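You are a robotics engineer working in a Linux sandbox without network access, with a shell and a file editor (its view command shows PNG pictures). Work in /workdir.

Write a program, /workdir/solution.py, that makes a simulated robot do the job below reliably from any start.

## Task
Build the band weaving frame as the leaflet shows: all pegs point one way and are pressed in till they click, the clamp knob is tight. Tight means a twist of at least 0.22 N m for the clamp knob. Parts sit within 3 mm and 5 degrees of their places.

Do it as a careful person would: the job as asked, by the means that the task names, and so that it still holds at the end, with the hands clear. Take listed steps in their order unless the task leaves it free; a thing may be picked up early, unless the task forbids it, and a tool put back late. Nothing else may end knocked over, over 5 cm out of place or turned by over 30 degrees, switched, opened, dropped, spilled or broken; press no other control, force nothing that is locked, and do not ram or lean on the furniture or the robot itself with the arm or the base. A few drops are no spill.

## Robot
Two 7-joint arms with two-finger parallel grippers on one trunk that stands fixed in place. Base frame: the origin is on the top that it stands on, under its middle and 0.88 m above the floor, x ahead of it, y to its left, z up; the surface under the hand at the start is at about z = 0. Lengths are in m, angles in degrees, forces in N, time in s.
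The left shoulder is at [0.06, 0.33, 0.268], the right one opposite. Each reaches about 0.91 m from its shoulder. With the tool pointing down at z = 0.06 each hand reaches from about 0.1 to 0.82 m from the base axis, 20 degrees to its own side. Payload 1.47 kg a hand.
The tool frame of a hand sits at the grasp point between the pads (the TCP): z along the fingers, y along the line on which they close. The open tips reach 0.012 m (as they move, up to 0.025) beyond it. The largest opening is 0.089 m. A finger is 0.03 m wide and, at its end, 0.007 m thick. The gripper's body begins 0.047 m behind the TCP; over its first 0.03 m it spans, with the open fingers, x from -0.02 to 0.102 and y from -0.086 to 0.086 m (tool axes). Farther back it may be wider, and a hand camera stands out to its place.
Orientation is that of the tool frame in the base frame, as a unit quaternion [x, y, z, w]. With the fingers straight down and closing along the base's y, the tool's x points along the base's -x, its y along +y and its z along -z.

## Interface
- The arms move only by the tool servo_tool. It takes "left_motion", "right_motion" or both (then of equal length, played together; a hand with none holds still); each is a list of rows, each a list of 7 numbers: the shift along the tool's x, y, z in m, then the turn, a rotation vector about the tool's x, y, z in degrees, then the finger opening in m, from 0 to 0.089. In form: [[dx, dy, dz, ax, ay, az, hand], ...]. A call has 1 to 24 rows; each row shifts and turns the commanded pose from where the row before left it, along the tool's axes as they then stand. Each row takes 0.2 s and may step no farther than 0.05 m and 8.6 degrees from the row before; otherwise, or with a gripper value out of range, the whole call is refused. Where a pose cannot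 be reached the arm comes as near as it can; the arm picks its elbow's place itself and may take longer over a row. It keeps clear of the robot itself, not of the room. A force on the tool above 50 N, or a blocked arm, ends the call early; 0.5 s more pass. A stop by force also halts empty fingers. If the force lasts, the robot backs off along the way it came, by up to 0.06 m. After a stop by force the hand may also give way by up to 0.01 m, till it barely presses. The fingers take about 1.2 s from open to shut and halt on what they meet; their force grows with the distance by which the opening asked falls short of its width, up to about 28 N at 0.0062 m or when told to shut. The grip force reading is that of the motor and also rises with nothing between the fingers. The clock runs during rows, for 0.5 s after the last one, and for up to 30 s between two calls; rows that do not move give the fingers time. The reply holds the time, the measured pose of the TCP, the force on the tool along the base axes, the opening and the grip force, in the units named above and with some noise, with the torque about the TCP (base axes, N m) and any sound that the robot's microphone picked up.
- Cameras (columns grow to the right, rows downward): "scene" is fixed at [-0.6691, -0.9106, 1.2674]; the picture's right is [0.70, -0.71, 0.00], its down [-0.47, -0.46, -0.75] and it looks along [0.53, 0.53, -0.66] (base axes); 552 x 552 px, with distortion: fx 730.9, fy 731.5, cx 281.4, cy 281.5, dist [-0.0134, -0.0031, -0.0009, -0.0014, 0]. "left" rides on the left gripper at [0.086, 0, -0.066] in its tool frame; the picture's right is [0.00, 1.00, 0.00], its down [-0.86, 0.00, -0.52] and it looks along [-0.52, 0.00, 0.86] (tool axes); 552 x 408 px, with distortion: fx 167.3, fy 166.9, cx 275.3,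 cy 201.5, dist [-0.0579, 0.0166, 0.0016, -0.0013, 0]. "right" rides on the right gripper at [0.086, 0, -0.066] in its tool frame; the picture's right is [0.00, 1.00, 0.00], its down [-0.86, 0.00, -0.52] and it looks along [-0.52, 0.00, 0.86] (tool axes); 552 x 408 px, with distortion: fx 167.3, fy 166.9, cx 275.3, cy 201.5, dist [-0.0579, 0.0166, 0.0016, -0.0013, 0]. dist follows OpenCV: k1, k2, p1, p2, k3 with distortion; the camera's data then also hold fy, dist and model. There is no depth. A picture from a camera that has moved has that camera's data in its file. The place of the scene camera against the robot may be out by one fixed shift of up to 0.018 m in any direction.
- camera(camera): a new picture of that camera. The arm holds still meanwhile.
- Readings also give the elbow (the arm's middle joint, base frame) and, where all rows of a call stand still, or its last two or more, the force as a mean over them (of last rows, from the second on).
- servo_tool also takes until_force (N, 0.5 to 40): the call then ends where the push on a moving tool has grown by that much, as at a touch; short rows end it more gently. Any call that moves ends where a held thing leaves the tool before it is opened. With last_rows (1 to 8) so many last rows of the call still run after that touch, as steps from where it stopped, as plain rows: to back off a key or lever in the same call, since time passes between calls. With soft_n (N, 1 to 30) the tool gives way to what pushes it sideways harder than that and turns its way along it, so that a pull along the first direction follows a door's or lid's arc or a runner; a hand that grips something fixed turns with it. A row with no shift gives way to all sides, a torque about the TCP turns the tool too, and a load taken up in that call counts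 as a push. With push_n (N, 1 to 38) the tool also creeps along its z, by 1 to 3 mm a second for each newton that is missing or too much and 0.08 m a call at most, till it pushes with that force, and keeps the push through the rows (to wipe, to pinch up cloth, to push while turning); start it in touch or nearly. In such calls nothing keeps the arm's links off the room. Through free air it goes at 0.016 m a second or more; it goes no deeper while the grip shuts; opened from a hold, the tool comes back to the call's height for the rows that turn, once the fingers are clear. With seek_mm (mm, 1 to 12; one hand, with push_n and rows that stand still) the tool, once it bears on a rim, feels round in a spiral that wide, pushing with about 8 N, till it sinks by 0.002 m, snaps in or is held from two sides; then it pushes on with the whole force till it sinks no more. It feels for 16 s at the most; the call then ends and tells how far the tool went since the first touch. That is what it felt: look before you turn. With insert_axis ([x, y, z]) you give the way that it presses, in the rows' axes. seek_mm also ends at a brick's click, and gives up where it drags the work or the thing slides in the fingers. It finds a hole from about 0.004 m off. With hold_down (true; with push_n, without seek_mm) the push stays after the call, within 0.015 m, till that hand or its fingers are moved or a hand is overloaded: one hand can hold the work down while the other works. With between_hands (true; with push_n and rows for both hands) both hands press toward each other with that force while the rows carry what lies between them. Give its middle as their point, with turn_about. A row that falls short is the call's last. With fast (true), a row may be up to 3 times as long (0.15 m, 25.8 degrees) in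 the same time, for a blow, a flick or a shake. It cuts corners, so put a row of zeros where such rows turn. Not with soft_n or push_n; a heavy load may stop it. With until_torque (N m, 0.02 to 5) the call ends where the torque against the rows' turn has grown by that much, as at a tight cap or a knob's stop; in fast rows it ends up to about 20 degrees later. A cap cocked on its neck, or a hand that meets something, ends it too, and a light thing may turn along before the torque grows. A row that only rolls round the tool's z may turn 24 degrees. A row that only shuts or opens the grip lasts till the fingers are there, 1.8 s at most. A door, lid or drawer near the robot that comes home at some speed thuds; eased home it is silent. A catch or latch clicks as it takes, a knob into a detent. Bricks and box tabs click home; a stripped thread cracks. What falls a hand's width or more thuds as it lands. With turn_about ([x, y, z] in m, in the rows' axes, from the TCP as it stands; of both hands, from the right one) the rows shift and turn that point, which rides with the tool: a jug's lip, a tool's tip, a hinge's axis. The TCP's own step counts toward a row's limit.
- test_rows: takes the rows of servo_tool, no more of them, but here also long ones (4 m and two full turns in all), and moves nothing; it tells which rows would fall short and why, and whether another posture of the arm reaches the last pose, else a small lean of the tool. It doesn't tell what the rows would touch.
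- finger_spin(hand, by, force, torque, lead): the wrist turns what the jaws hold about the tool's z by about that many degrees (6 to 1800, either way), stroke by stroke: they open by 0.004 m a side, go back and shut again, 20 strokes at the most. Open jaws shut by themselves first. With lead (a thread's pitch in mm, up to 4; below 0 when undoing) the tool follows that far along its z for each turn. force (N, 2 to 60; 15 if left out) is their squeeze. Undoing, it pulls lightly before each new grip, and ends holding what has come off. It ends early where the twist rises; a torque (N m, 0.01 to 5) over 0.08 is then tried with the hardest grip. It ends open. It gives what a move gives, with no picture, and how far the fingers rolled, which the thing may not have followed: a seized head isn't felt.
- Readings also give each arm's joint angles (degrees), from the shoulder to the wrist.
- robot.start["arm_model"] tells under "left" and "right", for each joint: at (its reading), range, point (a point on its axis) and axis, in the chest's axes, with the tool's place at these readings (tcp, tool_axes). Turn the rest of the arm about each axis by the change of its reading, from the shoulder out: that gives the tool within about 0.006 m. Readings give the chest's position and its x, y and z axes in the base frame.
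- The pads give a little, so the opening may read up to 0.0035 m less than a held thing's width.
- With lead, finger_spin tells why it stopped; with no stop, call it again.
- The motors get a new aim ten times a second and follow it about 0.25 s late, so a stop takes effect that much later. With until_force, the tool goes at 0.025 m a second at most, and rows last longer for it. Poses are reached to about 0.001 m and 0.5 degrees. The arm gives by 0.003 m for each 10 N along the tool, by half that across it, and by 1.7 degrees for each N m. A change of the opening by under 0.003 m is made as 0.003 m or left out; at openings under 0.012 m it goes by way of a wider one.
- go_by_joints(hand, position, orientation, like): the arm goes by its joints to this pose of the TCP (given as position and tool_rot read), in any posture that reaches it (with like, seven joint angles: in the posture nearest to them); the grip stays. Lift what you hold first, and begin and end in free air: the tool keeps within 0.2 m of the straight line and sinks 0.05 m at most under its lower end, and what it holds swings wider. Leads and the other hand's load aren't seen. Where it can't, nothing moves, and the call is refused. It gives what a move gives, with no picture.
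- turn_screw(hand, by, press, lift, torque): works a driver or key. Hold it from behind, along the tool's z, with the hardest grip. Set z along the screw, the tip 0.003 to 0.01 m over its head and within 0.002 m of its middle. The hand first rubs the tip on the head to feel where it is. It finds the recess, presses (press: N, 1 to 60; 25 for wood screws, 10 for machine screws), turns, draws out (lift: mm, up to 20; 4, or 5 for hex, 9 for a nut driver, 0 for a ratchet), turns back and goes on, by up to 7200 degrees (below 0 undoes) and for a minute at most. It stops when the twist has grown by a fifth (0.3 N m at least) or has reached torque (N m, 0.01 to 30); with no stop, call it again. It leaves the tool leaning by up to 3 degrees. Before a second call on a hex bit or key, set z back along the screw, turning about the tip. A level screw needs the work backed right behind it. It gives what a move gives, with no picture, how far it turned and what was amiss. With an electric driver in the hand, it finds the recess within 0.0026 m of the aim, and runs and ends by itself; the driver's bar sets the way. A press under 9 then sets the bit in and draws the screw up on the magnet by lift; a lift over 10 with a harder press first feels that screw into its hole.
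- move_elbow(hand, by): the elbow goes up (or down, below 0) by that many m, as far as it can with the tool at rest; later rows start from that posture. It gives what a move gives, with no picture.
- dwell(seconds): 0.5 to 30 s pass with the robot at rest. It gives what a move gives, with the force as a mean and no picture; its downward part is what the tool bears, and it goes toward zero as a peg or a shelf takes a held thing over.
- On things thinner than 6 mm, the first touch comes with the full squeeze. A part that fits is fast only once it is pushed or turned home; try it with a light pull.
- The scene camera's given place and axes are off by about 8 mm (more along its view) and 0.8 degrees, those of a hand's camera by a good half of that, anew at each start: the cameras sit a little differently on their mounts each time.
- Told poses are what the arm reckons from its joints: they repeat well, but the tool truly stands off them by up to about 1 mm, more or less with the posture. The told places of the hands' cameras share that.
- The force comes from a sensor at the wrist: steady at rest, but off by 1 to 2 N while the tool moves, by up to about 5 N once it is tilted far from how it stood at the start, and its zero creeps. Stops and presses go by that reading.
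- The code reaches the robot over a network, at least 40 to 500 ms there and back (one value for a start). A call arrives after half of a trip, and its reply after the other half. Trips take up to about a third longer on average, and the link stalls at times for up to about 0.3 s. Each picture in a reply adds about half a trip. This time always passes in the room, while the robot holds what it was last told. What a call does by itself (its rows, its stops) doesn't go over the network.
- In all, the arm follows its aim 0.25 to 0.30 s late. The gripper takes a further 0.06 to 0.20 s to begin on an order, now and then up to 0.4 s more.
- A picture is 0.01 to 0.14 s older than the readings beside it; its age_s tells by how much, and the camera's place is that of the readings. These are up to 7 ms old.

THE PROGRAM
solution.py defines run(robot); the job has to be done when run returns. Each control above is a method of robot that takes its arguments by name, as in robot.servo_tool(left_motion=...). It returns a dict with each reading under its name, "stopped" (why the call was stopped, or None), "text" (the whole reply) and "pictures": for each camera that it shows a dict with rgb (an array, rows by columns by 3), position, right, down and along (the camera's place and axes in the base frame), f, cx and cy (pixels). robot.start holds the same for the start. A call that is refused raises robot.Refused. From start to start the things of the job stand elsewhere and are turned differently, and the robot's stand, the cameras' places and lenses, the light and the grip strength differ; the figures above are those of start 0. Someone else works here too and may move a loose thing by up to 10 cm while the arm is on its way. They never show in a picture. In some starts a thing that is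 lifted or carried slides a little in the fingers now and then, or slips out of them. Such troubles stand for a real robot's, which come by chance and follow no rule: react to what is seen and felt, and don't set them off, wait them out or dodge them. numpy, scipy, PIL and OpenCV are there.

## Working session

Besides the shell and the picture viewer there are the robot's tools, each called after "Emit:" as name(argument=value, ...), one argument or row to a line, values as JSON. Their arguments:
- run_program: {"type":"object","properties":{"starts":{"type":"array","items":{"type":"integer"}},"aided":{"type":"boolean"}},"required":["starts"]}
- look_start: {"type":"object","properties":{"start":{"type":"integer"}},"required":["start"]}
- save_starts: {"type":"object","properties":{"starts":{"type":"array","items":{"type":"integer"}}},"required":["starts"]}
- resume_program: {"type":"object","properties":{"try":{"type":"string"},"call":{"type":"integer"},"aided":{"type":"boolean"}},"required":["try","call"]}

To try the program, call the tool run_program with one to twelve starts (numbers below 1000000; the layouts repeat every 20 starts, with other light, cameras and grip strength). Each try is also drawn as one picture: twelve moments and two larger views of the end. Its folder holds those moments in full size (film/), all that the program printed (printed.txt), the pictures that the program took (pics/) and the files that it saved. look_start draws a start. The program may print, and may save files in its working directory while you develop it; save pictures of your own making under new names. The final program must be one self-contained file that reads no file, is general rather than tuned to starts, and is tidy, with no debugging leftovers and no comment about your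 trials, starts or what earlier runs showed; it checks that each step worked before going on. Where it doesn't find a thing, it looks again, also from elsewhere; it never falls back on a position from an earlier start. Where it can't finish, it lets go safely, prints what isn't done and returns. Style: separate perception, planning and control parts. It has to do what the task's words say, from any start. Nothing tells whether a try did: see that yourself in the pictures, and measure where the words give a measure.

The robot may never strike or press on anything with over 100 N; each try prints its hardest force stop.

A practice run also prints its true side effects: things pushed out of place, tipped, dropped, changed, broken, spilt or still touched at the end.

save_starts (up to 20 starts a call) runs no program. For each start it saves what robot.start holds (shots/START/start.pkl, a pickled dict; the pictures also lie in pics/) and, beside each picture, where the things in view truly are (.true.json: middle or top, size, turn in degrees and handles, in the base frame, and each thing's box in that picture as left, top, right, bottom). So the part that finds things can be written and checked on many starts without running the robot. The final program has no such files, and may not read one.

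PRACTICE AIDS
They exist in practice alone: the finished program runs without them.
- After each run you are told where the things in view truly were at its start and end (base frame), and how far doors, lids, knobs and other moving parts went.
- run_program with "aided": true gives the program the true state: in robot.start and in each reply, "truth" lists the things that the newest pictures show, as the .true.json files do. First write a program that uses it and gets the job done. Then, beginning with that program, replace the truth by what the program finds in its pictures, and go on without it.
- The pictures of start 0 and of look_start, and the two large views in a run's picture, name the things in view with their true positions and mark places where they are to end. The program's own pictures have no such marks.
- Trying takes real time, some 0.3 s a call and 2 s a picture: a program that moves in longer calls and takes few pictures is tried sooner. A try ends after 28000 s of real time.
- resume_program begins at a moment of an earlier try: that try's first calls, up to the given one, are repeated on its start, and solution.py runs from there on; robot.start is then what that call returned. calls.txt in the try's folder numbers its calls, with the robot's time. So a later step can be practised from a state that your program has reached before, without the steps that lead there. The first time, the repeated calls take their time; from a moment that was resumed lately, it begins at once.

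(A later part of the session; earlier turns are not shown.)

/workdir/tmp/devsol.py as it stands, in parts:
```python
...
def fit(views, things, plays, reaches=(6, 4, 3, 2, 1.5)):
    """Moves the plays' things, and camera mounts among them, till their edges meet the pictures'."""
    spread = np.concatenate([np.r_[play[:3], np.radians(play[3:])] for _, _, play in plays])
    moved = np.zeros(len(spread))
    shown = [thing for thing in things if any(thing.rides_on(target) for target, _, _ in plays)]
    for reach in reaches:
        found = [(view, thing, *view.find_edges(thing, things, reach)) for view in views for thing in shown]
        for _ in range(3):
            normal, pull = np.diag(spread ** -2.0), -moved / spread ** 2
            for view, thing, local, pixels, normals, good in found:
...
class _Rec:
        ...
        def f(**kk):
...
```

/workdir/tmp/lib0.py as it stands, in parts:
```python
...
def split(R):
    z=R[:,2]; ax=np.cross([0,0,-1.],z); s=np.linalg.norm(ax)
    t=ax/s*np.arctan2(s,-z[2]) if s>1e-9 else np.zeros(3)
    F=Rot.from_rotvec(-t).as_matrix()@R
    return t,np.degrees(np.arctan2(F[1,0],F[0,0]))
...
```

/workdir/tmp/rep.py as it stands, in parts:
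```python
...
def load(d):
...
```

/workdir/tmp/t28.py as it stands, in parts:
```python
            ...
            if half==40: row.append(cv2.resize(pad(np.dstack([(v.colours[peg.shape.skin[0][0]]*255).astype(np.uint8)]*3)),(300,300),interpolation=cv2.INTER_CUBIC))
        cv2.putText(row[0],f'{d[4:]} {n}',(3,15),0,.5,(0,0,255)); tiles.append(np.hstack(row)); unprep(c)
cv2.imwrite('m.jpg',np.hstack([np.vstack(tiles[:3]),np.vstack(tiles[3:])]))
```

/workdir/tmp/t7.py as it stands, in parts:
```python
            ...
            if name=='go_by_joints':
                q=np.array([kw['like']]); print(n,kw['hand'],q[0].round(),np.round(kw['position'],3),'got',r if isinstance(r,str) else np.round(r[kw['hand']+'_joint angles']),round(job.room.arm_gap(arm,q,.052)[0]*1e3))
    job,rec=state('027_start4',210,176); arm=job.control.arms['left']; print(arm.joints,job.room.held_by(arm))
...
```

Emit:
run_program(
  starts=[22,23,25,26,27,28,30],
  aided=true,
)

```text
start 22: the program ran to its end; ended at 1479 s after 891 calls; force stops 0; side effects: none; picture: runs/033_start22/film.png
truly, at the start (base frame, m): weaving frame base middle [0.3, 0.075, 0.053], turned -103.0 degrees; short frame post middle [0.231, -0.134, 0.01], turned -92.0 degrees; tall frame post middle [0.237, -0.216, 0.01], turned -94.0 degrees; tension block middle [0.315, 0.324, 0.031], turned -85.0 degrees; brass washer middle [0.196, 0.373, 0.019], turned -85.0 degrees; warp peg middle [0.194, 0.524, 0.024], turned -85.0 degrees; dark heddle peg middle [0.198, 0.479, 0.024], turned -85.0 degrees; warp peg middle [0.202, 0.433, 0.024], turned -85.0 degrees; warp peg middle [0.313, 0.536, 0.024], turned -85.0 degrees; warp peg middle [0.317, 0.49, 0.024], turned -85.0 degrees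; warp peg middle [0.321, 0.444, 0.024], turned -85.0 degrees; warp peg middle [0.326, 0.398, 0.024], turned -85.0 degrees; clamp knob middle [0.203, 0.304, 0.018], turned -85.0 degrees; weaving frame leaflet middle [0.53, 0.145, 0.133], turned -90.0 degrees; gummed tape dispenser lever middle [0.155, 0.872, 0.186], turned to -0.0 degrees (shut 0.0, open 65.0); mailing carton front flap middle [0.681, -0.146, 0.139], turned to 100.0 degrees (shut 0.0, open 170.0)
truly, at the end (base frame, m): weaving frame base middle [0.312, 0.08, 0.053], turned 100.0 degrees; short frame post middle [0.276, 0.053, 0.119], turned 100.0 degrees; tall frame post middle [0.252, 0.186, 0.137], turned 100.0 degrees; tension block middle [0.325, -0.044, 0.066], turned 101.0 degrees; brass washer middle [0.294, -0.05, 0.086], turned -154.0 degrees; warp peg middle [0.293, 0.194, 0.083], turned 101.0 degrees; dark heddle peg middle [0.319, 0.061, 0.136], turned 101.0 degrees; warp peg middle [0.296, 0.194, 0.221], turned 101.0 degrees; warp peg middle [0.318, 0.061, 0.086], turned 100.0 degrees; warp peg middle [0.32, 0.062, 0.186], turned 100.0 degrees; warp peg middle [0.294, 0.194, 0.129], turned 100.0 degrees; warp peg middle [0.295, 0.194, 0.175], turned 100.0 degrees; clamp knob middle [0.294, -0.05, 0.098], turned -155.0 degrees; bag sealer arm middle [0.11, -0.784, 0.141], turned to 20.0 degrees (shut 20.0, open 0.0); gummed tape dispenser lever middle [0.155, 0.872, 0.186], turned to -0.0 degrees (shut 0.0, open 65.0); bag sealer plug middle [0.393, -0.57, 0.085], turned -90.0 degrees
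truly, parts that move: gummed tape dispenser lever turns from 0 (shut) to 65 (open) degrees: -0 at the start, -0 to -0 on the way, -0 at the end; mailing carton front flap turns from 0 (shut) to 170 (open) degrees: 100 at the start, 100 to 100 on the way, 100 at the end; stapler arm turns from 0 (shut) to 9 (open) degrees: -0 at the start, -0 to -0 on the way, -0 at the end; kitchen scale tare button slides from 0 (shut) to 2 (open) mm: -0 at the start, -0 to -0 on the way, -0 at the end; bag sealer arm turns from 20 (shut) to 0 (open) degrees: 20 at the start, 20 to 20 on the way, 20 at the end
The frame is built.
calls 891 real 2530s cpu 154s

start 23: the program ran to its end; ended at 2185 s after 1228 calls; force stops 0; side effects: none; picture: runs/033_start23/film.png
truly, at the start (base frame, m): weaving frame base middle [0.32, 0.078, 0.053], turned -83.0 degrees; short frame post middle [0.244, -0.128, 0.01], turned -92.0 degrees; tall frame post middle [0.233, -0.215, 0.01], turned -99.0 degrees; tension block middle [0.314, 0.322, 0.031], turned -87.0 degrees; brass washer middle [0.197, 0.375, 0.019], turned -87.0 degrees; warp peg middle [0.2, 0.527, 0.024], turned -87.0 degrees; dark heddle peg middle [0.203, 0.481, 0.024], turned -87.0 degrees; warp peg middle [0.205, 0.435, 0.024], turned -87.0 degrees; warp peg middle [0.32, 0.533, 0.024], turned -87.0 degrees; warp peg middle [0.323, 0.487, 0.024], turned -87.0 degrees; warp peg middle [0.325, 0.441, 0.024], turned -87.0 degrees; warp peg middle [0.328, 0.395, 0.024], turned -87.0 degrees; clamp knob middle [0.201, 0.306, 0.018], turned -87.0 degrees; gummed tape dispenser lever middle [0.155, 0.872, 0.186], turned to -0.0 degrees (shut 0.0, open 65.0); weaving frame leaflet middle [0.53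, 0.145, 0.133], turned -90.0 degrees; mailing carton front flap middle [0.679, -0.118, 0.139], turned to 100.0 degrees (shut 0.0, open 170.0)
truly, at the end (base frame, m): weaving frame base middle [0.245, 0.088, 0.053], turned 101.0 degrees; short frame post middle [0.209, 0.06, 0.119], turned 101.0 degrees; tall frame post middle [0.183, 0.193, 0.137], turned 101.0 degrees; tension block middle [0.26, -0.037, 0.066], turned 102.0 degrees; warp peg middle [0.225, 0.201, 0.083], turned 100.0 degrees; dark heddle peg middle [0.253, 0.069, 0.136], turned 102.0 degrees; warp peg middle [0.227, 0.201, 0.221], turned 101.0 degrees; warp peg middle [0.254, 0.069, 0.186], turned 101.0 degrees; warp peg middle [0.226, 0.201, 0.129], turned 101.0 degrees; warp peg middle [0.227, 0.201, 0.175], turned 101.0 degrees; warp peg middle [0.251, 0.069, 0.086], turned 101.0 degrees; clamp knob middle [0.229, -0.043, 0.098], turned 173.0 degrees; bag sealer arm middle [0.11, -0.784, 0.141], turned to 20.0 degrees (shut 20.0, open 0.0); gummed tape dispenser lever middle [0.155, 0.872, 0.186], turned to -0.0 degrees (shut 0.0, open 65.0); stapler arm middle [0.203, 0.601, 0.041], turned to -0.0 degrees (shut 0.0, open 9.0); bag sealer plug middle [0.393, -0.57, 0.085], turned -90.0 degrees
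truly, parts that move: gummed tape dispenser lever turns from 0 (shut) to 65 (open) degrees: -0 at the start, -0 to -0 on the way, -0 at the end; mailing carton front flap turns from 0 (shut) to 170 (open) degrees: 100 at the start, 100 to 100 on the way, 100 at the end; stapler arm turns from 0 (shut) to 9 (open) degrees: -0 at the start, -0 to -0 on the way, -0 at the end; kitchen scale tare button slides from 0 (shut) to 2 (open) mm: -0 at the start, -0 to -0 on the way, -0 at the end; bag sealer arm turns from 20 (shut) to 0 (open) degrees: 20 at the start, 20 to 20 on the way, 20 at the end
the short post: the short post has shifted
the tall post: the tall post has shifted
The frame is built.
calls 1228 real 3581s cpu 238s

start 25: the program ran to its end; ended at 2307 s after 1374 calls; force stops 0; side effects: none; picture: runs/033_start25/film.png
truly, at the start (base frame, m): weaving frame base middle [0.238, 0.122, 0.053], turned 4.0 degrees; short frame post middle [0.206, -0.124, 0.01], turned 106.0 degrees; tall frame post middle [0.172, -0.239, 0.01], turned -92.0 degrees; tension block middle [0.309, 0.317, 0.031], turned -82.0 degrees; brass washer middle [0.189, 0.361, 0.019], turned -82.0 degrees; warp peg middle [0.178, 0.512, 0.024], turned -82.0 degrees; dark heddle peg middle [0.185, 0.466, 0.024], turned -82.0 degrees; warp peg middle [0.191, 0.42, 0.024], turned -82.0 degrees; warp peg middle [0.297, 0.529, 0.024], turned -82.0 degrees; warp peg middle [0.303, 0.483, 0.024], turned -82.0 degrees; warp peg middle [0.31, 0.438, 0.024], turned -82.0 degrees; warp peg middle [0.316, 0.392, 0.024], turned -82.0 degrees; clamp knob middle [0.198, 0.291, 0.018], turned -82.0 degrees; gummed tape dispenser lever middle [0.155, 0.872,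 0.186], turned to -0.0 degrees (shut 0.0, open 65.0); rubber stamp middle [0.12, 0.71, 0.039], turned -90.0 degrees; repair ticket middle [0.02, 0.71, 0.001], turned -90.0 degrees
truly, at the end (base frame, m): weaving frame base middle [0.293, 0.091, 0.053], turned 94.0 degrees; tall frame post middle [0.244, 0.203, 0.137], turned 94.0 degrees; tension block middle [0.293, -0.034, 0.066], turned 95.0 degrees; brass washer middle [0.262, -0.262, 0.012], turned -87.0 degrees; warp peg middle [0.289, 0.206, 0.221], turned -86.0 degrees; dark heddle peg middle [0.298, 0.072, 0.136], turned 94.0 degrees; warp peg middle [0.289, 0.206, 0.175], turned 95.0 degrees; warp peg middle [0.297, 0.072, 0.086], turned 95.0 degrees; warp peg middle [0.286, 0.206, 0.083], turned 95.0 degrees; warp peg middle [0.287, 0.206, 0.129], turned 94.0 degrees; clamp knob middle [0.198, 0.296, 0.018], turned -82.0 degrees; bag sealer arm middle [0.11, -0.784, 0.141], turned to 20.0 degrees (shut 20.0, open 0.0); gummed tape dispenser lever middle [0.155, 0.872, 0.186], turned to -0.0 degrees (shut 0.0, open 65.0); bag sealer plug middle [0.393, -0.57, 0.085], turned -90.0 degrees; stapler arm middle [0.311, 0.609, 0.041], turned to -0.0 degrees (shut 0.0, open 9.0); rubber stamp middle [0.12, 0.71, 0.039], turned -90.0 degrees
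truly, parts that move: gummed tape dispenser lever turns from 0 (shut) to 65 (open) degrees: -0 at the start, -0 to -0 on the way, -0 at the end; stapler arm turns from 0 (shut) to 9 (open) degrees: -0 at the start, -0 to -0 on the way, -0 at the end; kitchen scale tare button slides from 0 (shut) to 2 (open) mm: -0 at the start, -0 to -0 on the way, -0 at the end; packing table top center drawer slides from 0 (shut) to 288 (open) mm: 0 at the start, 0 to 0 on the way, 0 at the end; bag sealer arm turns from 20 (shut) to 0 (open) degrees: 20 at the start, 20 to 20 on the way, 20 at the end; mailing carton front flap turns from 0 (shut) to 170 (open) degrees: 100 at the start, 100 to 100 on the way, 100 at the end; button press lever turns from -55 (shut) to -5 (open) degrees: -55 at the start, -55 to -55 on the way, -55 at the end
peg 2 of the tall post: the warp peg slipped out of the left hand
the washer: the washer is not seen in its place
the washer: the fingers shut to 0 mm, which is not the washer
the washer: the washer slipped out of the left hand
the washer: a washer is not to be seen
the washer: a washer is not to be seen
the washer: a washer is not to be seen
Not done: the washer, the clamp knob, tightening the knob.
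calls 1374 real 3236s cpu 283s

start 26: the program ran to its end; ended at 2096 s after 1109 calls; force stops 0; side effects: none; picture: runs/033_start26/film.png
truly, at the start (base frame, m): weaving frame base middle [0.234, -0.124, 0.053], turned -80.0 degrees; short frame post middle [0.254, -0.342, 0.01], turned -94.0 degrees; tall frame post middle [0.264, -0.432, 0.01], turned -100.0 degrees; tension block middle [0.323, 0.11, 0.031], turned -90.0 degrees; brass washer middle [0.21, 0.17, 0.019], turned -90.0 degrees; warp peg middle [0.221, 0.321, 0.024], turned -90.0 degrees; dark heddle peg middle [0.221, 0.275, 0.024], turned -90.0 degrees; warp peg middle [0.221, 0.229, 0.024], turned -90.0 degrees; warp peg middle [0.341, 0.321, 0.024], turned -90.0 degrees; warp peg middle [0.341, 0.275, 0.024], turned -90.0 degrees; warp peg middle [0.341, 0.229, 0.024], turned -90.0 degrees; warp peg middle [0.341, 0.183, 0.024], turned -90.0 degrees; clamp knob middle [0.21, 0.1, 0.018], turned -90.0 degrees; weaving frame leaflet middle [0.53, -0.055, 0.133], turned -90.0 degrees; stapler arm middle [0.33, 0.411, 0.041], turned to -0.0 degrees (shut 0.0, open 9.0); mount board card middle [0.45, 0.32, 0.002], turned -90.0 degrees
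truly, at the end (base frame, m): weaving frame base middle [0.304, -0.118, 0.053], turned 94.0 degrees; short frame post middle [0.265, -0.141, 0.119], turned 94.0 degrees; tall frame post middle [0.255, -0.007, 0.137], turned 94.0 degrees; tension block middle [0.323, 0.134, 0.026], turned -38.0 degrees; warp peg middle [0.3, -0.003, 0.221], turned 94.0 degrees; dark heddle peg middle [0.308, -0.138, 0.136], turned 94.0 degrees; warp peg middle [0.299, -0.003, 0.175], turned 94.0 degrees; warp peg middle [0.307, -0.138, 0.086], turned 94.0 degrees; warp peg middle [0.297, -0.003, 0.083], turned 94.0 degrees; warp peg middle [0.299, -0.003, 0.129], turned 94.0 degrees; warp peg middle [0.31, -0.138, 0.186], turned 94.0 degrees; clamp knob middle [0.21, 0.102, 0.018], turned -90.0 degrees; kitchen scale tare button middle [0.214, -0.625, 0.019], slid to -0.0 (shut 0.0, open 0.002); rubber stamp middle [0.12, 0.51, 0.039], turned -90.0 degrees; bag sealer plug middle [0.393, -0.77, 0.085], turned -90.0 degrees; kitchen scale middle [0.3, -0.57, 0.009], turned -90.0 degrees
truly, parts that move: stapler arm turns from 0 (shut) to 9 (open) degrees: -0 at the start, -0 to -0 on the way, -0 at the end; card embosser crank turns from 0 (shut) to 360 (open) degrees: 0 at the start, 0 to 0 on the way, 0 at the end; mailing carton front flap turns from 0 (shut) to 170 (open) degrees: 100 at the start, 100 to 100 on the way, 100 at the end; gummed tape dispenser lever turns from 0 (shut) to 65 (open) degrees: -0 at the start, -0 to -0 on the way, -0 at the end; kitchen scale tare button slides from 0 (shut) to 2 (open) mm: -0 at the start, -0 to -0 on the way, -0 at the end
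setting the base before the robot: the base slipped out of the right hand
the tall post: the tall post slipped out of the right hand
peg 4 of the tall post: the hands were stopped at the post: stopped in row 2 (left hand): the arm was blocked (arm near the other arm); the commanded pose is now the measured one
the tension block: no hand can bring the tension block to its place
the tension block: no hand can bring the tension block to its place
the tension block: no hand can bring the tension block to its place
the tension block: no hand can bring the tension block to its place
the tension block: no hand can bring the tension block to its place
the tension block: no hand can bring the tension block to its place
Not done: the tension block, the washer, the clamp knob, tightening the knob.
calls 1109 real 3359s cpu 553s

start 27: the program ran to its end; ended at 2573 s after 1497 calls; force stops 0; side effects: none; picture: runs/033_start27/film.png
truly, at the start (base frame, m): weaving frame base middle [0.236, -0.036, 0.053], turned 162.0 degrees; short frame post middle [0.231, -0.229, 0.01], turned -106.0 degrees; tall frame post middle [0.258, -0.333, 0.01], turned -91.0 degrees; tension block middle [0.323, 0.21, 0.031], turned -90.0 degrees; brass washer middle [0.21, 0.27, 0.019], turned -90.0 degrees; warp peg middle [0.221, 0.421, 0.024], turned -90.0 degrees; dark heddle peg middle [0.221, 0.375, 0.024], turned -90.0 degrees; warp peg middle [0.221, 0.329, 0.024], turned -90.0 degrees; warp peg middle [0.341, 0.421, 0.024], turned -90.0 degrees; warp peg middle [0.341, 0.375, 0.024], turned -90.0 degrees; warp peg middle [0.341, 0.329, 0.024], turned -90.0 degrees; warp peg middle [0.341, 0.283, 0.024], turned -90.0 degrees; clamp knob middle [0.21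, 0.2, 0.018], turned -90.0 degrees; stapler arm middle [0.281, 0.484, 0.041], turned to -0.0 degrees (shut 0.0, open 9.0); weaving frame leaflet middle [0.53, 0.045, 0.133], turned -90.0 degrees; stapler middle [0.28, 0.484, 0.016], turned -2.0 degrees
truly, at the end (base frame, m): weaving frame base middle [0.311, -0.031, 0.053], turned 99.0 degrees; short frame post middle [0.274, -0.057, 0.119], turned 99.0 degrees; tall frame post middle [0.253, 0.077, 0.137], turned 99.0 degrees; tension block middle [0.32, -0.156, 0.066], turned 99.0 degrees; brass washer middle [0.274, -0.154, 0.087], turned 89.0 degrees; dark heddle peg middle [0.317, -0.05, 0.136], turned 99.0 degrees; warp peg middle [0.297, 0.084, 0.221], turned 99.0 degrees; warp peg middle [0.316, -0.05, 0.086], turned 99.0 degrees; warp peg middle [0.318, -0.05, 0.186], turned 99.0 degrees; clamp knob middle [0.209, 0.202, 0.018], turned -90.0 degrees; bag sealer plug middle [0.393, -0.67, 0.085], turned -90.0 degrees; rubber stamp middle [0.12, 0.61, 0.039], turned -90.0 degrees; stapler arm middle [0.281, 0.484, 0.041], turned to -0.0 degrees (shut 0.0, open 9.0); kitchen scale tare button middle [0.214, -0.525, 0.019], slid to -0.0 (shut 0.0, open 0.002); bag sealer arm middle [0.11, -0.884, 0.141], turned to 20.0 degrees (shut 20.0, open 0.0); ink pad middle [0.3, 0.61, 0.008], turned -90.0 degrees
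truly, parts that move: stapler arm turns from 0 (shut) to 9 (open) degrees: -0 at the start, -0 to -0 on the way, -0 at the end; mailing carton front flap turns from 0 (shut) to 170 (open) degrees: 100 at the start, 100 to 100 on the way, 100 at the end; kitchen scale tare button slides from 0 (shut) to 2 (open) mm: -0 at the start, -0 to -0 on the way, -0 at the end; gummed tape dispenser lever turns from 0 (shut) to 65 (open) degrees: -0 at the start, -0 to -0 on the way, -0 at the end; card embosser crank turns from 0 (shut) to 360 (open) degrees: 0 at the start, 0 to 0 on the way, 0 at the end; mailing carton left flap turns from 0 (shut) to 170 (open) degrees: 110 at the start, 110 to 110 on the way, 110 at the end; bag sealer arm turns from 20 (shut) to 0 (open) degrees: 20 at the start, 20 to 20 on the way, 20 at the end
the washer: the washer does not go into its place
the washer: the washer does not go into its place
the washer: the washer is not seen in its place
the washer: a washer is not to be seen
the washer: no hand can bring the washer to its place
the washer: a washer is not to be seen
Not done: the washer, the clamp knob, tightening the knob.
calls 1497 real 4266s cpu 386s

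start 28: the program ran to its end; ended at 2592 s after 1609 calls; force stops 0; side effects: none; picture: runs/033_start28/film.png
truly, at the start (base frame, m): weaving frame base middle [0.248, 0.089, 0.053], turned 164.0 degrees; short frame post middle [0.173, -0.125, 0.01], turned -95.0 degrees; tall frame post middle [0.175, -0.23, 0.01], turned -102.0 degrees; tension block middle [0.323, 0.31, 0.031], turned -90.0 degrees; brass washer middle [0.21, 0.37, 0.019], turned -90.0 degrees; warp peg middle [0.221, 0.521, 0.024], turned -90.0 degrees; dark heddle peg middle [0.221, 0.475, 0.024], turned -90.0 degrees; warp peg middle [0.221, 0.429, 0.024], turned -90.0 degrees; warp peg middle [0.341, 0.521, 0.024], turned -90.0 degrees; warp peg middle [0.341, 0.475, 0.024], turned -90.0 degrees; warp peg middle [0.341, 0.429, 0.024], turned -90.0 degrees; warp peg middle [0.341, 0.383, 0.024], turned -90.0 degrees; clamp knob middle [0.21, 0.3, 0.018], turned -90.0 degrees; gummed tape dispenser lever middle [0.155, 0.872, 0.186], turned to -0.0 degrees (shut 0.0, open 65.0); weaving frame leaflet middle [0.53, 0.145, 0.133], turned -90.0 degrees; rubber stamp middle [0.12, 0.71, 0.039], turned -90.0 degrees
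truly, at the end (base frame, m): weaving frame base middle [0.322, 0.071, 0.053], turned 99.0 degrees; short frame post middle [0.285, 0.045, 0.119], turned 99.0 degrees; tall frame post middle [0.264, 0.178, 0.137], turned 99.0 degrees; tension block middle [0.331, -0.055, 0.066], turned 99.0 degrees; brass washer middle [0.3, -0.06, 0.086], turned -162.0 degrees; warp peg middle [0.306, 0.185, 0.083], turned 99.0 degrees; dark heddle peg middle [0.328, 0.051, 0.136], turned 99.0 degrees; warp peg middle [0.309, 0.185, 0.221], turned 99.0 degrees; warp peg middle [0.328, 0.051, 0.086], turned 99.0 degrees; warp peg middle [0.329, 0.052, 0.186], turned 99.0 degrees; warp peg middle [0.307, 0.185, 0.129], turned 99.0 degrees; warp peg middle [0.308, 0.185, 0.175], turned 99.0 degrees; clamp knob middle [0.3, -0.059, 0.098], turned 154.0 degrees; bag sealer arm middle [0.11, -0.784, 0.141], turned to 20.0 degrees (shut 20.0, open 0.0); bag sealer plug middle [0.393, -0.57, 0.085], turned -90.0 degrees; stapler arm middle [0.296, 0.604, 0.041], turned to -0.0 degrees (shut 0.0, open 9.0)
truly, parts that move: gummed tape dispenser lever turns from 0 (shut) to 65 (open) degrees: -0 at the start, -0 to -0 on the way, -0 at the end; mailing carton front flap turns from 0 (shut) to 170 (open) degrees: 100 at the start, 100 to 100 on the way, 100 at the end; stapler arm turns from 0 (shut) to 9 (open) degrees: -0 at the start, -0 to -0 on the way, -0 at the end; kitchen scale tare button slides from 0 (shut) to 2 (open) mm: -0 at the start, -0 to -0 on the way, -0 at the end; packing table top center drawer slides from 0 (shut) to 288 (open) mm: 0 at the start, 0 to 0 on the way, 0 at the end; bag sealer arm turns from 20 (shut) to 0 (open) degrees: 20 at the start, 20 to 20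 on the way, 20 at the end
the clamp knob: the fingers shut to 0 mm, which is not the clamp knob
the clamp knob: the clamp knob does not go into its place
the clamp knob: the clamp knob does not go into its place
the clamp knob: the clamp knob does not go into its place
The frame is built.
calls 1609 real 4691s cpu 231s

start 30: the program ran to its end; ended at 1834 s after 1052 calls; force stops 0; side effects: none; picture: runs/033_start30/film.png
truly, at the start (base frame, m): weaving frame base middle [0.248, -0.066, 0.053], turned 180.0 degrees; short frame post middle [0.174, -0.227, 0.01], turned -92.0 degrees; tall frame post middle [0.298, -0.341, 0.01], turned -87.0 degrees; tension block middle [0.312, 0.203, 0.031], turned -90.0 degrees; brass washer middle [0.199, 0.264, 0.019], turned -90.0 degrees; warp peg middle [0.211, 0.415, 0.024], turned -90.0 degrees; dark heddle peg middle [0.211, 0.369, 0.024], turned -90.0 degrees; warp peg middle [0.211, 0.323, 0.024], turned -90.0 degrees; warp peg middle [0.331, 0.414, 0.024], turned -90.0 degrees; warp peg middle [0.331, 0.368, 0.024], turned -90.0 degrees; warp peg middle [0.331, 0.322, 0.024], turned -90.0 degrees; warp peg middle [0.331, 0.276, 0.024], turned -90.0 degrees; clamp knob middle [0.199, 0.194, 0.018], turned -90.0 degrees; stapler arm middle [0.27, 0.508, 0.041], turned to -0.0 degrees (shut 0.0, open 9.0); mount board card middle [0.45, 0.42, 0.002], turned -90.0 degrees; repair ticket middle [0.43, 0.61, 0.001], turned -90.0 degrees
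truly, at the end (base frame, m): weaving frame base middle [0.326, -0.066, 0.053], turned 104.0 degrees; short frame post middle [0.292, -0.095, 0.119], turned 104.0 degrees; tall frame post middle [0.259, 0.035, 0.137], turned 104.0 degrees; tension block middle [0.347, -0.189, 0.066], turned 104.0 degrees; warp peg middle [0.301, 0.046, 0.175], turned 105.0 degrees; dark heddle peg middle [0.334, -0.085, 0.136], turned 103.0 degrees; warp peg middle [0.302, 0.047, 0.221], turned 104.0 degrees; warp peg middle [0.3, 0.046, 0.129], turned 105.0 degrees; warp peg middle [0.299, 0.046, 0.083], turned 104.0 degrees; warp peg middle [0.335, -0.084, 0.186], turned 104.0 degrees; warp peg middle [0.333, -0.085, 0.086], turned 104.0 degrees; clamp knob middle [0.316, -0.197, 0.098], turned -147.0 degrees; bag sealer plug middle [0.393, -0.67, 0.085], turned -90.0 degrees; stapler arm middle [0.27, 0.508, 0.041], turned to -0.0 degrees (shut 0.0, open 9.0); rubber stamp middle [0.12, 0.61, 0.039], turned -90.0 degrees; kitchen scale tare button middle [0.214, -0.525, 0.019], slid to -0.0 (shut 0.0, open 0.002)
truly, parts that move: stapler arm turns from 0 (shut) to 9 (open) degrees: -0 at the start, -0 to -0 on the way, -0 at the end; gummed tape dispenser lever turns from 0 (shut) to 65 (open) degrees: -0 at the start, -0 to -0 on the way, -0 at the end; kitchen scale tare button slides from 0 (shut) to 2 (open) mm: -0 at the start, -0 to -0 on the way, -0 at the end; bag sealer arm turns from 20 (shut) to 0 (open) degrees: 20 at the start, 20 to 20 on the way, 20 at the end; mailing carton left flap turns from 0 (shut) to 170 (open) degrees: 110 at the start, 110 to 110 on the way, 110 at the end; mailing carton front flap turns from 0 (shut) to 170 (open) degrees: 100 at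 the start, 100 to 100 on the way, 100 at the end
the short post: the hand meets something on its way to the short post
The frame is built.
calls 1052 real 2944s cpu 250s
```

```bash
cd /workdir; sed -n '3p;8p;20p' tmp/mon.txt; awk '/STEP the washer/{f=1} f' runs/033_start25/log.txt | grep -v "step ->\|^                " | cut -c1-210 | head -70
```

```text
22:11:45 Mem:            3987         880        2971          13         362        3107 9 0.37 0.69 0.44 2/138 8776
22:14:15 Mem:            3987        2434        1387          13         391        1552 15 1.76 1.13 0.65 2/154 8850
22:20:16 Mem:            3987        2581        1290          13         342        1405 15 0.77 1.03 0.80 2/154 8959
 798   1381 === STEP the washer
 798   1381 first_pick -> g2 left c0.32 at[194 364  38] z[-0.42, -0.04, -0.91] q[-10 -21  -1 173  -4  53  -3]  [2.0s]
 804   1392 confirm True washer err[ 0.5 -0.3 -0.8] yaw -85.2/-82.0 tilt 0 ev29/29,0.98
 807   1400 feel -> left left[ 0.1 -0.2 -0.1] F[-0.1  0.5  1.2] [0.0s]
 810   1407 onward -> left c0.00 at[264 -39 116] z[-0.24, 0.35, -0.91] q[ 60  19   0 111   2  76   3] [0.1s]
 814   1416 side_views -> 4 right c3.12 at[ 252 -202  241] z[0.0, 0.77, -0.64] q[-14 -57  -3 168  45  88  65] [1.9s]
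 818   1421    views ['22/27', '20/24'] side mount [-0.1  0.1 -0.1]
 818   1421 sight -> washer err[-0.9  1.6 -5.1] yaw -56.2/-142.0 tilt 0 ev20/24,0.61 slid[-1.2  1.9 -4.5] [ 0.  23.9 -0. ] | base err[ 1.   0.9 -0.4] yaw 94.4/94.0 tilt 0 ev123/133,0.96 [1.5s]
 818   1421 onward -> left c0.00 at[271 -49 116] z[-0.43, 0.62, -0.66] q[ 59  43   0  79   3 107   3] [0.1s]
 822   1428 side_views -> 14 right c2.16 at[169 -94 216] z[0.77, 0.0, -0.64] q[105 -41   2 163 -47  80 -56] [1.9s]
 831   1442    views ['23/27', '9/17'] side mount [ 0.9 -0.3 -0.7]
 831   1442 sight -> washer err[-3.8  5.7 -4.2] yaw -55.5/-142.0 tilt 24 ev9/17,0.15 slid[-1.6  2.4 -0.3] [ 0.  -0.3 -0. ] | base err[ 0.1  1.3 -0.6] yaw 94.5/94.0 tilt 0 ev152/158,0.85 [1.5s]
 832   1445 slide_in 
 839   1456   feel -> left left[ 0.4 -0.  -6.3] F[-0.6  0.8  2.5] [0.0s]
 848   1469   feel -> left left[ 0.3  0.8 -4.6] F[-0.7  0.9  2.1] [0.0s]
 848   1469 slide_in -> out 12.1 F[-0.7  0.9  2.1] [0.1s]
 849   1470 MOVED brass washer [ -39.  -59. -102.] to [ 226. -100.    2.] yaw -140.0 -44.0 tilt 0
 850   1472 feel -> left left[ 0.1 -0.2  0.2] F[-0.7  1.2  2.4] [0.0s]
 870   1504 in_place -> False washer err[36.1 63.5 85. ] yaw 94.5/-44.0 tilt 0 ev8/26,0.02 [4.3s]
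 870   1504 TROUBLE the washer is not seen in its place
 870   1504 survey 
 893   1539   take_stock -> missing [] views 5 [0.7s]
 893   1539   take_stock -> missing [] views 5 [0.6s]
 893   1539   take_stock -> missing [] views 5 [0.8s]
 911   1565   take_stock -> missing [] views 9 [1.2s]
 911   1565 survey -> 
 911   1565 === STEP the washer
 911   1565 first_pick -> g4 left c0.50 at[ 227 -100   25] z[0.0, 0.0, -1.0] q[ 69  19   0 131   0  30 -21]  [1.6s]
 918   1579 confirm True washer err[ 0.1 -0.6 -0.6] yaw -0.3/-44.0 tilt 0 ev28/29,0.98
 923   1589 feel -> left left[ 0.   0.4 -1.1] F[ 0.  -0.6  0. ] [0.0s]
 925   1593 MOVED brass washer [-13.  -1.   0.] to [ 213. -101.    2.] yaw -44.0 -43.0 tilt 0
 925   1593 TROUBLE the fingers shut to 0 mm, which is not the washer
 926   1596 feel -> left left[-0.9 -0.3  0.3] F[ 0.1 -0.4 -0.1] [0.0s]
 926   1596 survey 
 951   1634   take_stock -> missing [] views 5 [0.8s]
 951   1634   take_stock -> missing [] views 5 [0.7s]
 951   1634   take_stock -> missing [] views 5 [0.9s]
 978   1673   take_stock -> missing [] views 11 [1.3s]
 978   1673 survey -> 
 978   1673 === STEP the washer
 978   1673 first_pick -> g4 left c0.50 at[ 213 -101   25] z[0.0, 0.0, -1.0] q[ 70  18   0 132   0  30 101]  [1.7s]
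 981   1680 confirm True washer err[ 0.8 -0.1 -0.6] yaw 0.3/-43.0 tilt 0 ev29/29,0.97
 983   1686 feel -> left left[-0.3 -0.1  0.6] F[ 0.3 -0.1  0.3] [0.0s]
 986   1694 onward -> left c0.00 at[262 -37 120] z[-0.0, -0.0, -1.0] q[  61    0    0  137    0   44 -115] [0.1s]
 989   1699 STOP go_by_joints stopped (left hand): the held thing left the tool; the commanded pose is now the measured one
 989   1699 ['heard: thud']
 989   1699 TROUBLE the washer slipped out of the left hand
 989   1699 survey 
 990   1701   MOVED brass washer [  2. -26.  -1.] to [ 262. -262.   12.] yaw 93.0 -87.0 tilt 90
1013   1736   take_stock -> missing [] views 5 [0.7s]
1013   1736   take_stock -> missing [] views 5 [0.7s]
1013   1736   take_stock -> missing [] views 5 [0.8s]
1043   1779   take_stock -> missing ['washer'] views 11 [2.7s]
1050   1793   take_stock -> missing ['washer'] views 12 [0.4s]
1060   1811   take_stock -> missing ['washer'] views 13 [0.3s]
1063   1815   take_stock -> missing ['washer'] views 14 [0.5s]
1065   1819   take_stock -> missing ['washer'] views 15 [0.4s]
1070   1827   take_stock -> missing ['washer'] views 16 [0.5s]
1074   1834   take_stock -> missing ['washer'] views 17 [0.6s]
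1081   1846   REFUSED go_by_joints it found no way there; nothing moved
1084   1850   REFUSED go_by_joints it found no way there; nothing moved
1086   1853   REFUSED go_by_joints it found no way there; nothing moved
1088   1855   REFUSED go_by_joints it found no way there; nothing moved
1090   1857   REFUSED go_by_joints it found no way there; nothing moved
1093   1860   REFUSED go_by_joints it found no way there; nothing moved
1095   1862   REFUSED go_by_joints it found no way there; nothing moved
1097   1866   REFUSED go_by_joints it found no way there; nothing moved
1099   1867   take_stock -> missing ['washer'] views 18 [0.5s]
1110   1888   take_stock -> missing ['washer'] views 19 [0.4s]
1110   1888   take_stock -> missing ['washer'] views 19 [0.7s]
```

```bash
cd /workdir && awk '/STEP the washer/{f=1} f' runs/033_start27/log.txt | grep -v "step ->\|^                \|take_stock\|survey" | cut -c1-200 | awk '/feel/{c++; if(c>3)next} !/feel/{c=0} {print}' | head -60; echo;  awk '/STEP the clamp knob/{f=1} f' runs/033_start28/log.txt | grep -v "step ->\|^                \|take_stock\|survey" | cut -c1-200 | awk '/feel/{c++; if(c>3)next} !/feel/{c=0} {print}' | head -70
```

```text
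 717   1280 === STEP the washer
 717   1280 first_pick -> g2 left c0.17 at[214 267  38] z[-0.37, 0.21, -0.91] q[ 24 -14   1 168  -3  51  -3]  [2.6s]
 727   1299 confirm True washer err[-0.8 -0.1 -1.2] yaw -90.0/-90.0 tilt 0 ev27/29,0.99
 729   1306 feel -> left left[ 0.2 -0.3  0.6] F[ 0.  -0.6  1.6] [0.0s]
 732   1313 onward -> left c0.00 at[ 294 -162  116] z[-0.27, 0.33, -0.91] q[63 42  0 74  5 89 11] [0.1s]
 737   1322 side_views -> 21 right c2.81 at[ 197 -108  217] z[0.77, 0.0, -0.64] q[ 98 -47   2 167 -49  77 -62] [1.9s]
 750   1346    views ['21/22', '15/15'] side mount [ 0.9 -0.7 -0.5]
 750   1346 sight -> washer err[-2.3  3.1 -1.5] yaw -50.4/-117.0 tilt 0 ev15/15,0.77 slid[-2.7  3.  -0.9] [-0.   1.6 -0. ] | base err[-0.5  0.2 -0.5] yaw 99.6/99.0 tilt 0 ev135/143,0.86 [0.6s]
 751   1348 slide_in 
 756   1355   feel -> left left[ -0.3  -0.1 -11.9] F[-0.2 -0.7  1.3] [0.0s]
 761   1362   feel -> left left[ -0.4   0.6 -12. ] F[-0.1 -0.2  1.5] [0.0s]
 767   1370   feel -> left left[  0.1   0.3 -11.8] F[ 0.2 -0.2  1.4] [0.0s]
 869   1510 TROUBLE the washer does not go into its place
 901   1558 === STEP the washer
 901   1558 onward -> left c0.00 at[ 293 -169  117] z[-0.08, 0.44, -0.89] q[ 67  45   0  69  -5  92 -13] [0.1s]
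 912   1581 side_views -> 13 right c2.32 at[ 179 -183  218] z[0.66, -0.38, -0.64] q[100 -41   2 161 -35  96 -42] [1.9s]
 927   1610    views ['20/22', '5/5'] side mount [ 0.5 -0.5 -0.6]
 927   1610 sight -> washer err[-0.8  5.7 -1.3] yaw -80.6/-148.0 tilt 3 ev5/5,0.00 slid[-0.3  1.6  0.5] [-0.  -0.3  0. ] | base err[-0.9 -0.1 -0.4] yaw 99.5/99.0 tilt 0 ev73/79,0.86 [0.7s]
 928   1612 slide_in 
 933   1619   feel -> left left[ -0.2   0.8 -11.7] F[ 0.4 -0.3  1. ] [0.0s]
 940   1628   feel -> left left[  0.8   0.4 -11.7] F[-0.  -0.6  1. ] [0.0s]
 946   1637   feel -> left left[  0.   -0.8 -11.5] F[-0.1 -0.   0.6] [0.0s]
1048   1780 TROUBLE the washer does not go into its place
1079   1825 === STEP the washer
1079   1825 onward -> left c0.00 at[ 295 -169  116] z[-0.28, 0.34, -0.9] q[62 45  0 68  5 92 10] [0.1s]
1090   1849 side_views -> 23 right c2.37 at[ 215 -170  267] z[0.77, 0.0, -0.64] q[ 98 -72   4 170 -46  91 -78] [1.8s]
1098   1861    views ['18/22', '10/11'] side mount [ 1.  -0.5 -0.8]
1098   1861 sight -> washer err[-4.4  4.8 -2.7] yaw -51.4/-119.0 tilt 6 ev10/11,0.38 slid[-0.4  0.2 -1.2] [-0.   2.7 -0. ] | base err[-0.6  1.1 -0.7] yaw 99.0/99.0 tilt 0 ev104/115,0.86 [1.5s]
1101   1864    views ['20/22', '7/8'] side mount [ 0.6 -0.3 -0.8]
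1101   1864 sight -> washer err[-0.5  1.3 -6. ] yaw -50.9/-118.0 tilt 8 ev7/8,0.53 slid[ 3.  -3.7 -3.8] [ 0.  22.5 -0. ] | base err[-0.7  0.8 -0.6] yaw 99.1/99.0 tilt 0 ev103/111,0.85 [1.6s]
1101   1864 onward -> left c0.09 at[ 276 -156  115] z[0.7, -0.27, -0.66] q[ 76  13   0 130 -85  38 -52] [0.1s]
1108   1878 feel -> left left[ 0.1  1.  -0.2] F[ 0.1 -1.1  0.8] [0.0s]
1112   1885 side_views -> 104 right c1.68 at[ 278 -261  216] z[0.0, 0.77, -0.64] q[-24 -40  -4 162  41  87  50] [2.0s]
1116   1890    views ['20/25', '26/28'] side mount [ 0.   0.1 -0. ]
1116   1890 sight -> washer err[13.3 -4.7 -5.5] yaw 159.0/89.0 tilt 28 ev26/28,0.47 slid[ 9.9 -3.8 -0.5] [ 0.1  0.3 -0.1] | base err[ 0.4  1.4 -0.1] yaw 98.9/99.0 tilt 0 ev157/163,0.83 [1.3s]
1116   1890 onward -> left c0.09 at[ 267 -151  116] z[0.71, -0.27, -0.65] q[ 77  12   0 131 -85  39 -52] [0.1s]
1119   1897 side_views -> 119 right c1.69 at[ 278 -260  217] z[0.0, 0.77, -0.64] q[-24 -41  -4 162  41  87  51] [2.0s]
1123   1902    views ['24/28', '27/30'] side mount [-0.2  0.5 -0.4]
1123   1902 sight -> washer err[12.5 -4.6 -5.3] yaw 158.7/89.0 tilt 28 ev27/30,0.51 slid[-0.5  0.1 -0.1] [ 0.   0.9 -0. ] | base err[1.1 1.2 0.1] yaw 98.8/99.0 tilt 0 ev156/163,0.81 [0.7s]
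1126   1907    views ['20/25', '16/23'] side mount [-0.1  0.   0.1]
1126   1907 sight -> washer err[12.1 -4.3 -5.3] yaw 158.7/89.0 tilt 29 ev16/23,0.56 slid[-1.3  0.4  0.3] [ 0.  0. -0.] | base err[ 0.8  1.3 -0.2] yaw 98.9/99.0 tilt 0 ev138/147,0.74 [1.6s]
1127   1910 slide_in 
1132   1918   feel -> left left[-0.3 -0.2 -3.3] F[ 0.3  0.4 -0.3] [0.0s]
1132   1918 slide_in -> out 10.8 F[ 0.3  0.4 -0.3] [0.0s]
1133   1920 MOVED brass washer [ -4.   1. -15.] to [ 274. -154.   87.] yaw 89.0 89.0 tilt 0
1134   1922 feel -> left left[ 0.5 -0.4 -0.1] F[ 0.3  0.4 -0.6] [0.0s]
1157   1961 in_place -> False washer err[15.2 -6.3  0. ] yaw 98.9/89.0 tilt 0 ev12/26,0.40 [3.7s]
1157   1961 TROUBLE the washer is not seen in its place
1329   2238 === STEP the washer
1329   2238 TROUBLE no hand can bring the washer to its place
1401   2389   REFUSED go_by_joints it found no way there; nothing moved
1403   2390   REFUSED go_by_joints it found no way there; nothing moved
1406   2393   REFUSED go_by_joints it found no way there; nothing moved
1412   2401   REFUSED go_by_joints it found no way there; nothing moved
1414   2409   REFUSED go_by_joints it found no way there; nothing moved
1417   2419   REFUSED go_by_joints it found no way there; nothing moved
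1419   2427   REFUSED go_by_joints it found no way there; nothing moved
1422   2437   REFUSED go_by_joints it found no way there; nothing moved
1423   2437   REFUSED go_by_joints it found no way there; nothing moved
1425   2439   REFUSED go_by_joints it found no way there; nothing moved

 834   1398 === STEP the clamp knob
 834   1398 first_pick -> g2 left c0.17 at[215 299  39] z[-0.42, 0.0, -0.91] q[  7 -17   1 169   4  52   4]  [2.2s]
 847   1421 confirm True clamp knob err[-0.  -0.3  0.5] yaw -90.0/-90.0 tilt 0 ev35/35,0.99
 848   1424 MOVED clamp knob [93. -6.  0.] to [303. 294.  18.] yaw -90.0 -88.0 tilt 0
 849   1428 feel -> left left[ 0.4 -1.6 -0.4] F[0.3 1.2 1.1] [0.0s]
 851   1432 TROUBLE the fingers shut to 0 mm, which is not the clamp knob
 852   1435 feel -> left left[-0.1 -0.2  0.8] F[0.3 0.8 0.8] [0.0s]
 889   1489 === STEP the clamp knob
 889   1489 first_pick -> g1 left c0.10 at[306 294  38] z[-0.22, -0.13, -0.97] q[  2  -9   1 162  13  40  22]  [2.4s]
 893   1498 confirm True clamp knob err[ 0.  -1.   0.3] yaw 0.0/-88.0 tilt 0 ev35/35,0.82
 895   1505 feel -> left left[-0.2 -0.3 -0.8] F[0.1 0.8 0.3] [0.0s]
 898   1512 onward -> left c0.00 at[303 -62 126] z[-0.17, 0.2, -0.96] q[ 57  17   0 111   2  67   5] [0.2s]
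 902   1520 side_views -> 19 right c2.30 at[186 -17 218] z[0.66, 0.38, -0.64] q[ 85 -45   2 169 -64  44 -80] [1.9s]
 913   1546    views ['33/35', '20/35'] side mount [ 0.  -0.2 -0.1]
 913   1546 sight -> clamp knob err[-6.3  7.6 -3.7] yaw -51.1/-169.0 tilt 1 ev20/35,0.43 slid[-5.9  7.1 -3.6] [-0.  -2.7 -0. ] | base err[ 1.   0.1 -0.3] yaw 99.0/99.0 tilt 0 ev109/145,0.98 [1.8s]
 917   1550    views ['33/34', '18/34'] side mount [ 0.  -0.3 -0.2]
 917   1550 sight -> clamp knob err[-3.6  5.3 -2.8] yaw -51.0/-169.0 tilt 3 ev18/34,0.59 slid[-4.4  5.  -3.3] [ 0. -3. -0.] | base err[ 1.1 -0.1 -0.5] yaw 99.0/99.0 tilt 0 ev112/145,0.97 [2.0s]
 919   1555 slide_in 
 924   1561   feel -> left left[ -0.1   0.9 -11.1] F[0.2 1.1 0.8] [0.0s]
 930   1569   feel -> left left[ -0.3  -0.  -10.9] F[0.2 0.6 0.7] [0.0s]
 935   1576   feel -> left left[  0.3   0.3 -10.8] F[0.3 1.  0.5] [0.0s]
1035   1713 TROUBLE the clamp knob does not go into its place
1062   1751 === STEP the clamp knob
1062   1751 onward -> left c0.00 at[307 -66 130] z[-0.14, 0.16, -0.98] q[ 57  15   0 113   2  64   5] [0.2s]
1072   1771 side_views -> 24 right c2.24 at[ 152 -158  241] z[0.77, 0.0, -0.64] q[118 -58   3 167 -40  98 -57] [1.8s]
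1081   1784    views ['32/33', '14/23'] side mount [0.2 0.1 0.1]
1081   1784 sight -> clamp knob err[-3.2  5.1 -1.8] yaw -50.9/-168.0 tilt 2 ev14/23,0.62 slid[ 0.5 -0.4  1.3] [ 0.1 -3.4 -0. ] | base err[ 1.  -0.1 -0.1] yaw 99.0/99.0 tilt 0 ev133/165,0.84 [1.9s]
1084   1787    views ['31/32', '12/21'] side mount [ 0.1 -0.  -0. ]
1084   1787 sight -> clamp knob err[-2.4  4.  -2. ] yaw -50.8/-168.0 tilt 1 ev12/21,0.57 slid[ 1.1 -1.3  2.1] [ 0.1 -3.9 -0. ] | base err[ 1.  -0.3 -0.3] yaw 99.0/99.0 tilt 0 ev133/165,0.84 [2.0s]
1085   1790 slide_in 
1090   1797   feel -> left left[  0.1   0.2 -11.8] F[-0.1  0.4  1. ] [0.0s]
1095   1804   feel -> left left[ -0.3   0.6 -11.8] F[0.  1.  0.6] [0.0s]
1101   1812   feel -> left left[  0.3  -0.3 -11.7] F[0.2 0.8 1. ] [0.0s]
1203   1950 TROUBLE the clamp knob does not go into its place
1232   1988 === STEP the clamp knob
1232   1988 onward -> left c0.00 at[305 -64 128] z[-0.1, 0.11, -0.99] q[ 57  12   0 118   2  58   6] [0.1s]
1242   2010 side_views -> 16 right c2.42 at[201 -71 218] z[0.77, 0.0, -0.64] q[ 95 -36   2 161 -52  73 -59] [1.8s]
1251   2023    views ['30/31', '16/30'] side mount [ 0.2 -0.5  0.3]
1251   2023 sight -> clamp knob err[-2.6  3.5 -2.3] yaw -50.8/-167.0 tilt 2 ev16/30,0.95 slid[ 0.1 -0.   0.5] [ 0.  -3.3 -0. ] | base err[ 1.1 -0.1 -0.2] yaw 99.1/99.0 tilt 0 ev114/130,0.91 [1.7s]
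1254   2026    views ['31/33', '19/28'] side mount [ 0.1 -0.6  0.4]
1254   2026 sight -> clamp knob err[-2.3  3.4 -2. ] yaw -50.9/-167.0 tilt 1 ev19/28,0.89 slid[0.4 0.  0.2] [ 0.2 -4.2 -0. ] | base err[ 0.9 -0.2 -0.4] yaw 99.2/99.0 tilt 0 ev111/130,0.90 [1.7s]
1254   2026 onward -> left c0.00 at[304 -62 127] z[-0.05, 0.05, -1.0] q[ 58   9   0 123   1  52   6] [0.1s]
1262   2041 side_views -> 15 right c2.42 at[201 -71 216] z[0.77, 0.0, -0.64] q[ 95 -36   2 161 -52  72 -59] [1.8s]
1271   2053    views ['30/32', '17/27'] side mount [-0.  -0.6  0.2]
1271   2053 sight -> clamp knob err[-2.   3.6 -2.5] yaw -51.0/-167.0 tilt 3 ev17/27,0.95 slid[ 0.3 -0.3  0.6] [ 0.  -0.6 -0. ] | base err[ 0.9 -0.1 -0.2] yaw 99.2/99.0 tilt 0 ev113/132,0.91 [1.8s]
1272   2056 slide_in 
1277   2063   feel -> left left[ -0.4   0.5 -11.4] F[0.1 1.2 1.1] [0.0s]
1282   2070   feel -> left left[ -0.3   0.3 -11.5] F[0.1 1.3 0.9] [0.0s]
1287   2076   feel -> left left[  0.1   0.2 -11.4] F[-0.2  1.2  0.6] [0.0s]
1385   2210 TROUBLE the clamp knob does not go into its place
1412   2249 === STEP the clamp knob
1412   2249 onward -> left c0.00 at[302 -63 127] z[-0.02, 0.06, -1.0] q[ 59   8   0 124  -1  51 -21] [0.1s]
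1422   2270 side_views -> 20 right c2.22 at[209 -20 217] z[0.66, -0.38, -0.64] q[ 90  -6   2 133 -41  86 -43] [2.1s]
1438   2295    views ['30/32', '17/25'] side mount [ 0.2 -0.1  0.1]
1438   2295 sight -> clamp knob err[ 0.5  2.8 -1.3] yaw -81.0/164.0 tilt 1 ev17/25,0.92 slid[ 0.5 -0.9  0.9] [ 0.1 -0.9 -0. ] | base err[ 1.4 -0.1 -0.5] yaw 99.1/99.0 tilt 0 ev77/91,0.54 [2.0s]
1439   2298 slide_in 
1444   2305   feel -> left left[ -0.2   0.6 -12.1] F[-0.1  1.5  0.9] [0.0s]
1450   2313   feel -> left left[ -0.    0.1 -12. ] F[-0.2  1.7  1.3] [0.0s]
1455   2320   feel -> left left[ -0.4  -0.3 -11.8] F[0.1 1.9 1.2] [0.0s]
1535   2428 slide_in -> out -1.0 F[0.8 5.  4.3] [0.6s]
1537   2432 feel -> left left[0.8 1.  0.3] F[0.  1.7 0.6] [0.0s]
1538   2432 in_place -> True clamp knob err[ 0.9 -0.3 -0.5] yaw 98.8/165.0 tilt 0 ev33/35,0.99 [0.4s]
1538   2432 === STEP tightening the knob
1538   2432 strokes -> 240 left c0.02 at[301 -59 121] z[-0.0, -0.0, -1.0] q[  58    6    0  129    0   45 -143] [0.6s]
1558   2465 feel -> left left[0.5 0.3 1.1] F[-0.1  1.2  1. ] [0.0s]
1561   2472 turn True [301.4 -59.6 121.4] F[0.  3.9 1. ] M[-0.22, -0.09, 0.03] q[  34    7   25  128   -4   46 -140]
1565   2484 turn True [300.8 -59.8 121.5] F[-1.7  5.7  1.6] M[-0.23, -0.06, 0.03] q[  36    7   23  128   -4   46 -140]
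1569   2496 turn True [300.9 -59.7 121. ] F[-0.7  4.6  1.1] M[-0.23, -0.05, 0.05] q[  31    7   28  128   -5   46 -139]
1573   2507 MOVED clamp knob [ 0.  0. -3.] to [300. -59. 102.] yaw 165.0 -71.0 tilt 0
1573   2507 turn True [300.9 -59.7 121.2] F[-1.   4.6  0.8] M[-0.24, -0.08, 0.04] q[  34    7   25  128   -4   46 -140]
```

```bash
cd /workdir/tmp && cat > crop.py <<'EOF'
"""crop.py OUT name:run:n ... : crops about the true place of a thing, raw picture + overlay"""
from t7 import *
import os
tiles=[]; cache={}
for a in sys.argv[2:]:
    name,d,n=a.split(':'); n=int(n)
    if d not in cache: cache={d:rep.load(d)}
    rec=cache[d]; r=[x for x in rec if x[0]==n][0]; pic=r[3]['pictures'][r[2]['camera']]
    tr=r[3].get('truth') or [x[3]['truth'] for x in rec if x[0]<=n and isinstance(x[3],dict) and x[3].get('truth')][-1]
    T=[t for t in tr if name in t['name'] and 'centre' in t]
    if not T: T=[t for x in rec if n-3<=x[0]<=n+3 and isinstance(x[3],dict) for t in x[3].get('truth') or [] if name in t['name'] and 'centre' in t]
    p=np.array(T[0]['centre'])-pic['position']; l=np.array([pic['right'],pic['down'],pic['along']])@p
    u=cv2.projectPoints(l[None],np.zeros(3),np.zeros(3),np.array([[pic['f'],0,pic['cx']],[0,pic['fy'],pic['cy']],[0,0,1]]),np.array(pic['dist'],float))[0][0,0].round().astype(int); h=int(np.clip(6.5/np.linalg.norm(l),25,70))
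    def cut(im,s): im=cv2.copyMakeBorder(im,300,300,300,300,0); return cv2.resize(im[int((u[1]-h)*s)+300:int((u[1]+h)*s)+300,int((u[0]-h)*s)+300:int((u[0]+h)*s)+300],(300,300),interpolation=cv2.INTER_CUBIC)
    raw=cut((255*(pic['rgb'][:,:,::-1]/255.)**.7).astype(np.uint8),1); f=glob.glob(f'/workdir/runs/{d}/o{n:04d}_*.jpg')
    cv2.putText(raw,f'{d[4:]} {n}',(3,15),0,.5,(0,0,255)); tiles.append(np.vstack([raw,cut(cv2.imread(f[0]),1.5) if f else raw*0]))
while len(tiles)%6 and len(tiles)>6: tiles.append(tiles[0]*0)
cv2.imwrite(sys.argv[1],np.vstack([np.hstack(tiles[k:k+6]) for k in range(0,len(tiles),6)]))
EOF
python3 crop.py m.jpg knob:033_start28:912 knob:033_start28:913 washer:033_start27:749 washer:033_start27:750 washer:033_start25:817 washer:033_start25:818
```

```text
(no output)
```

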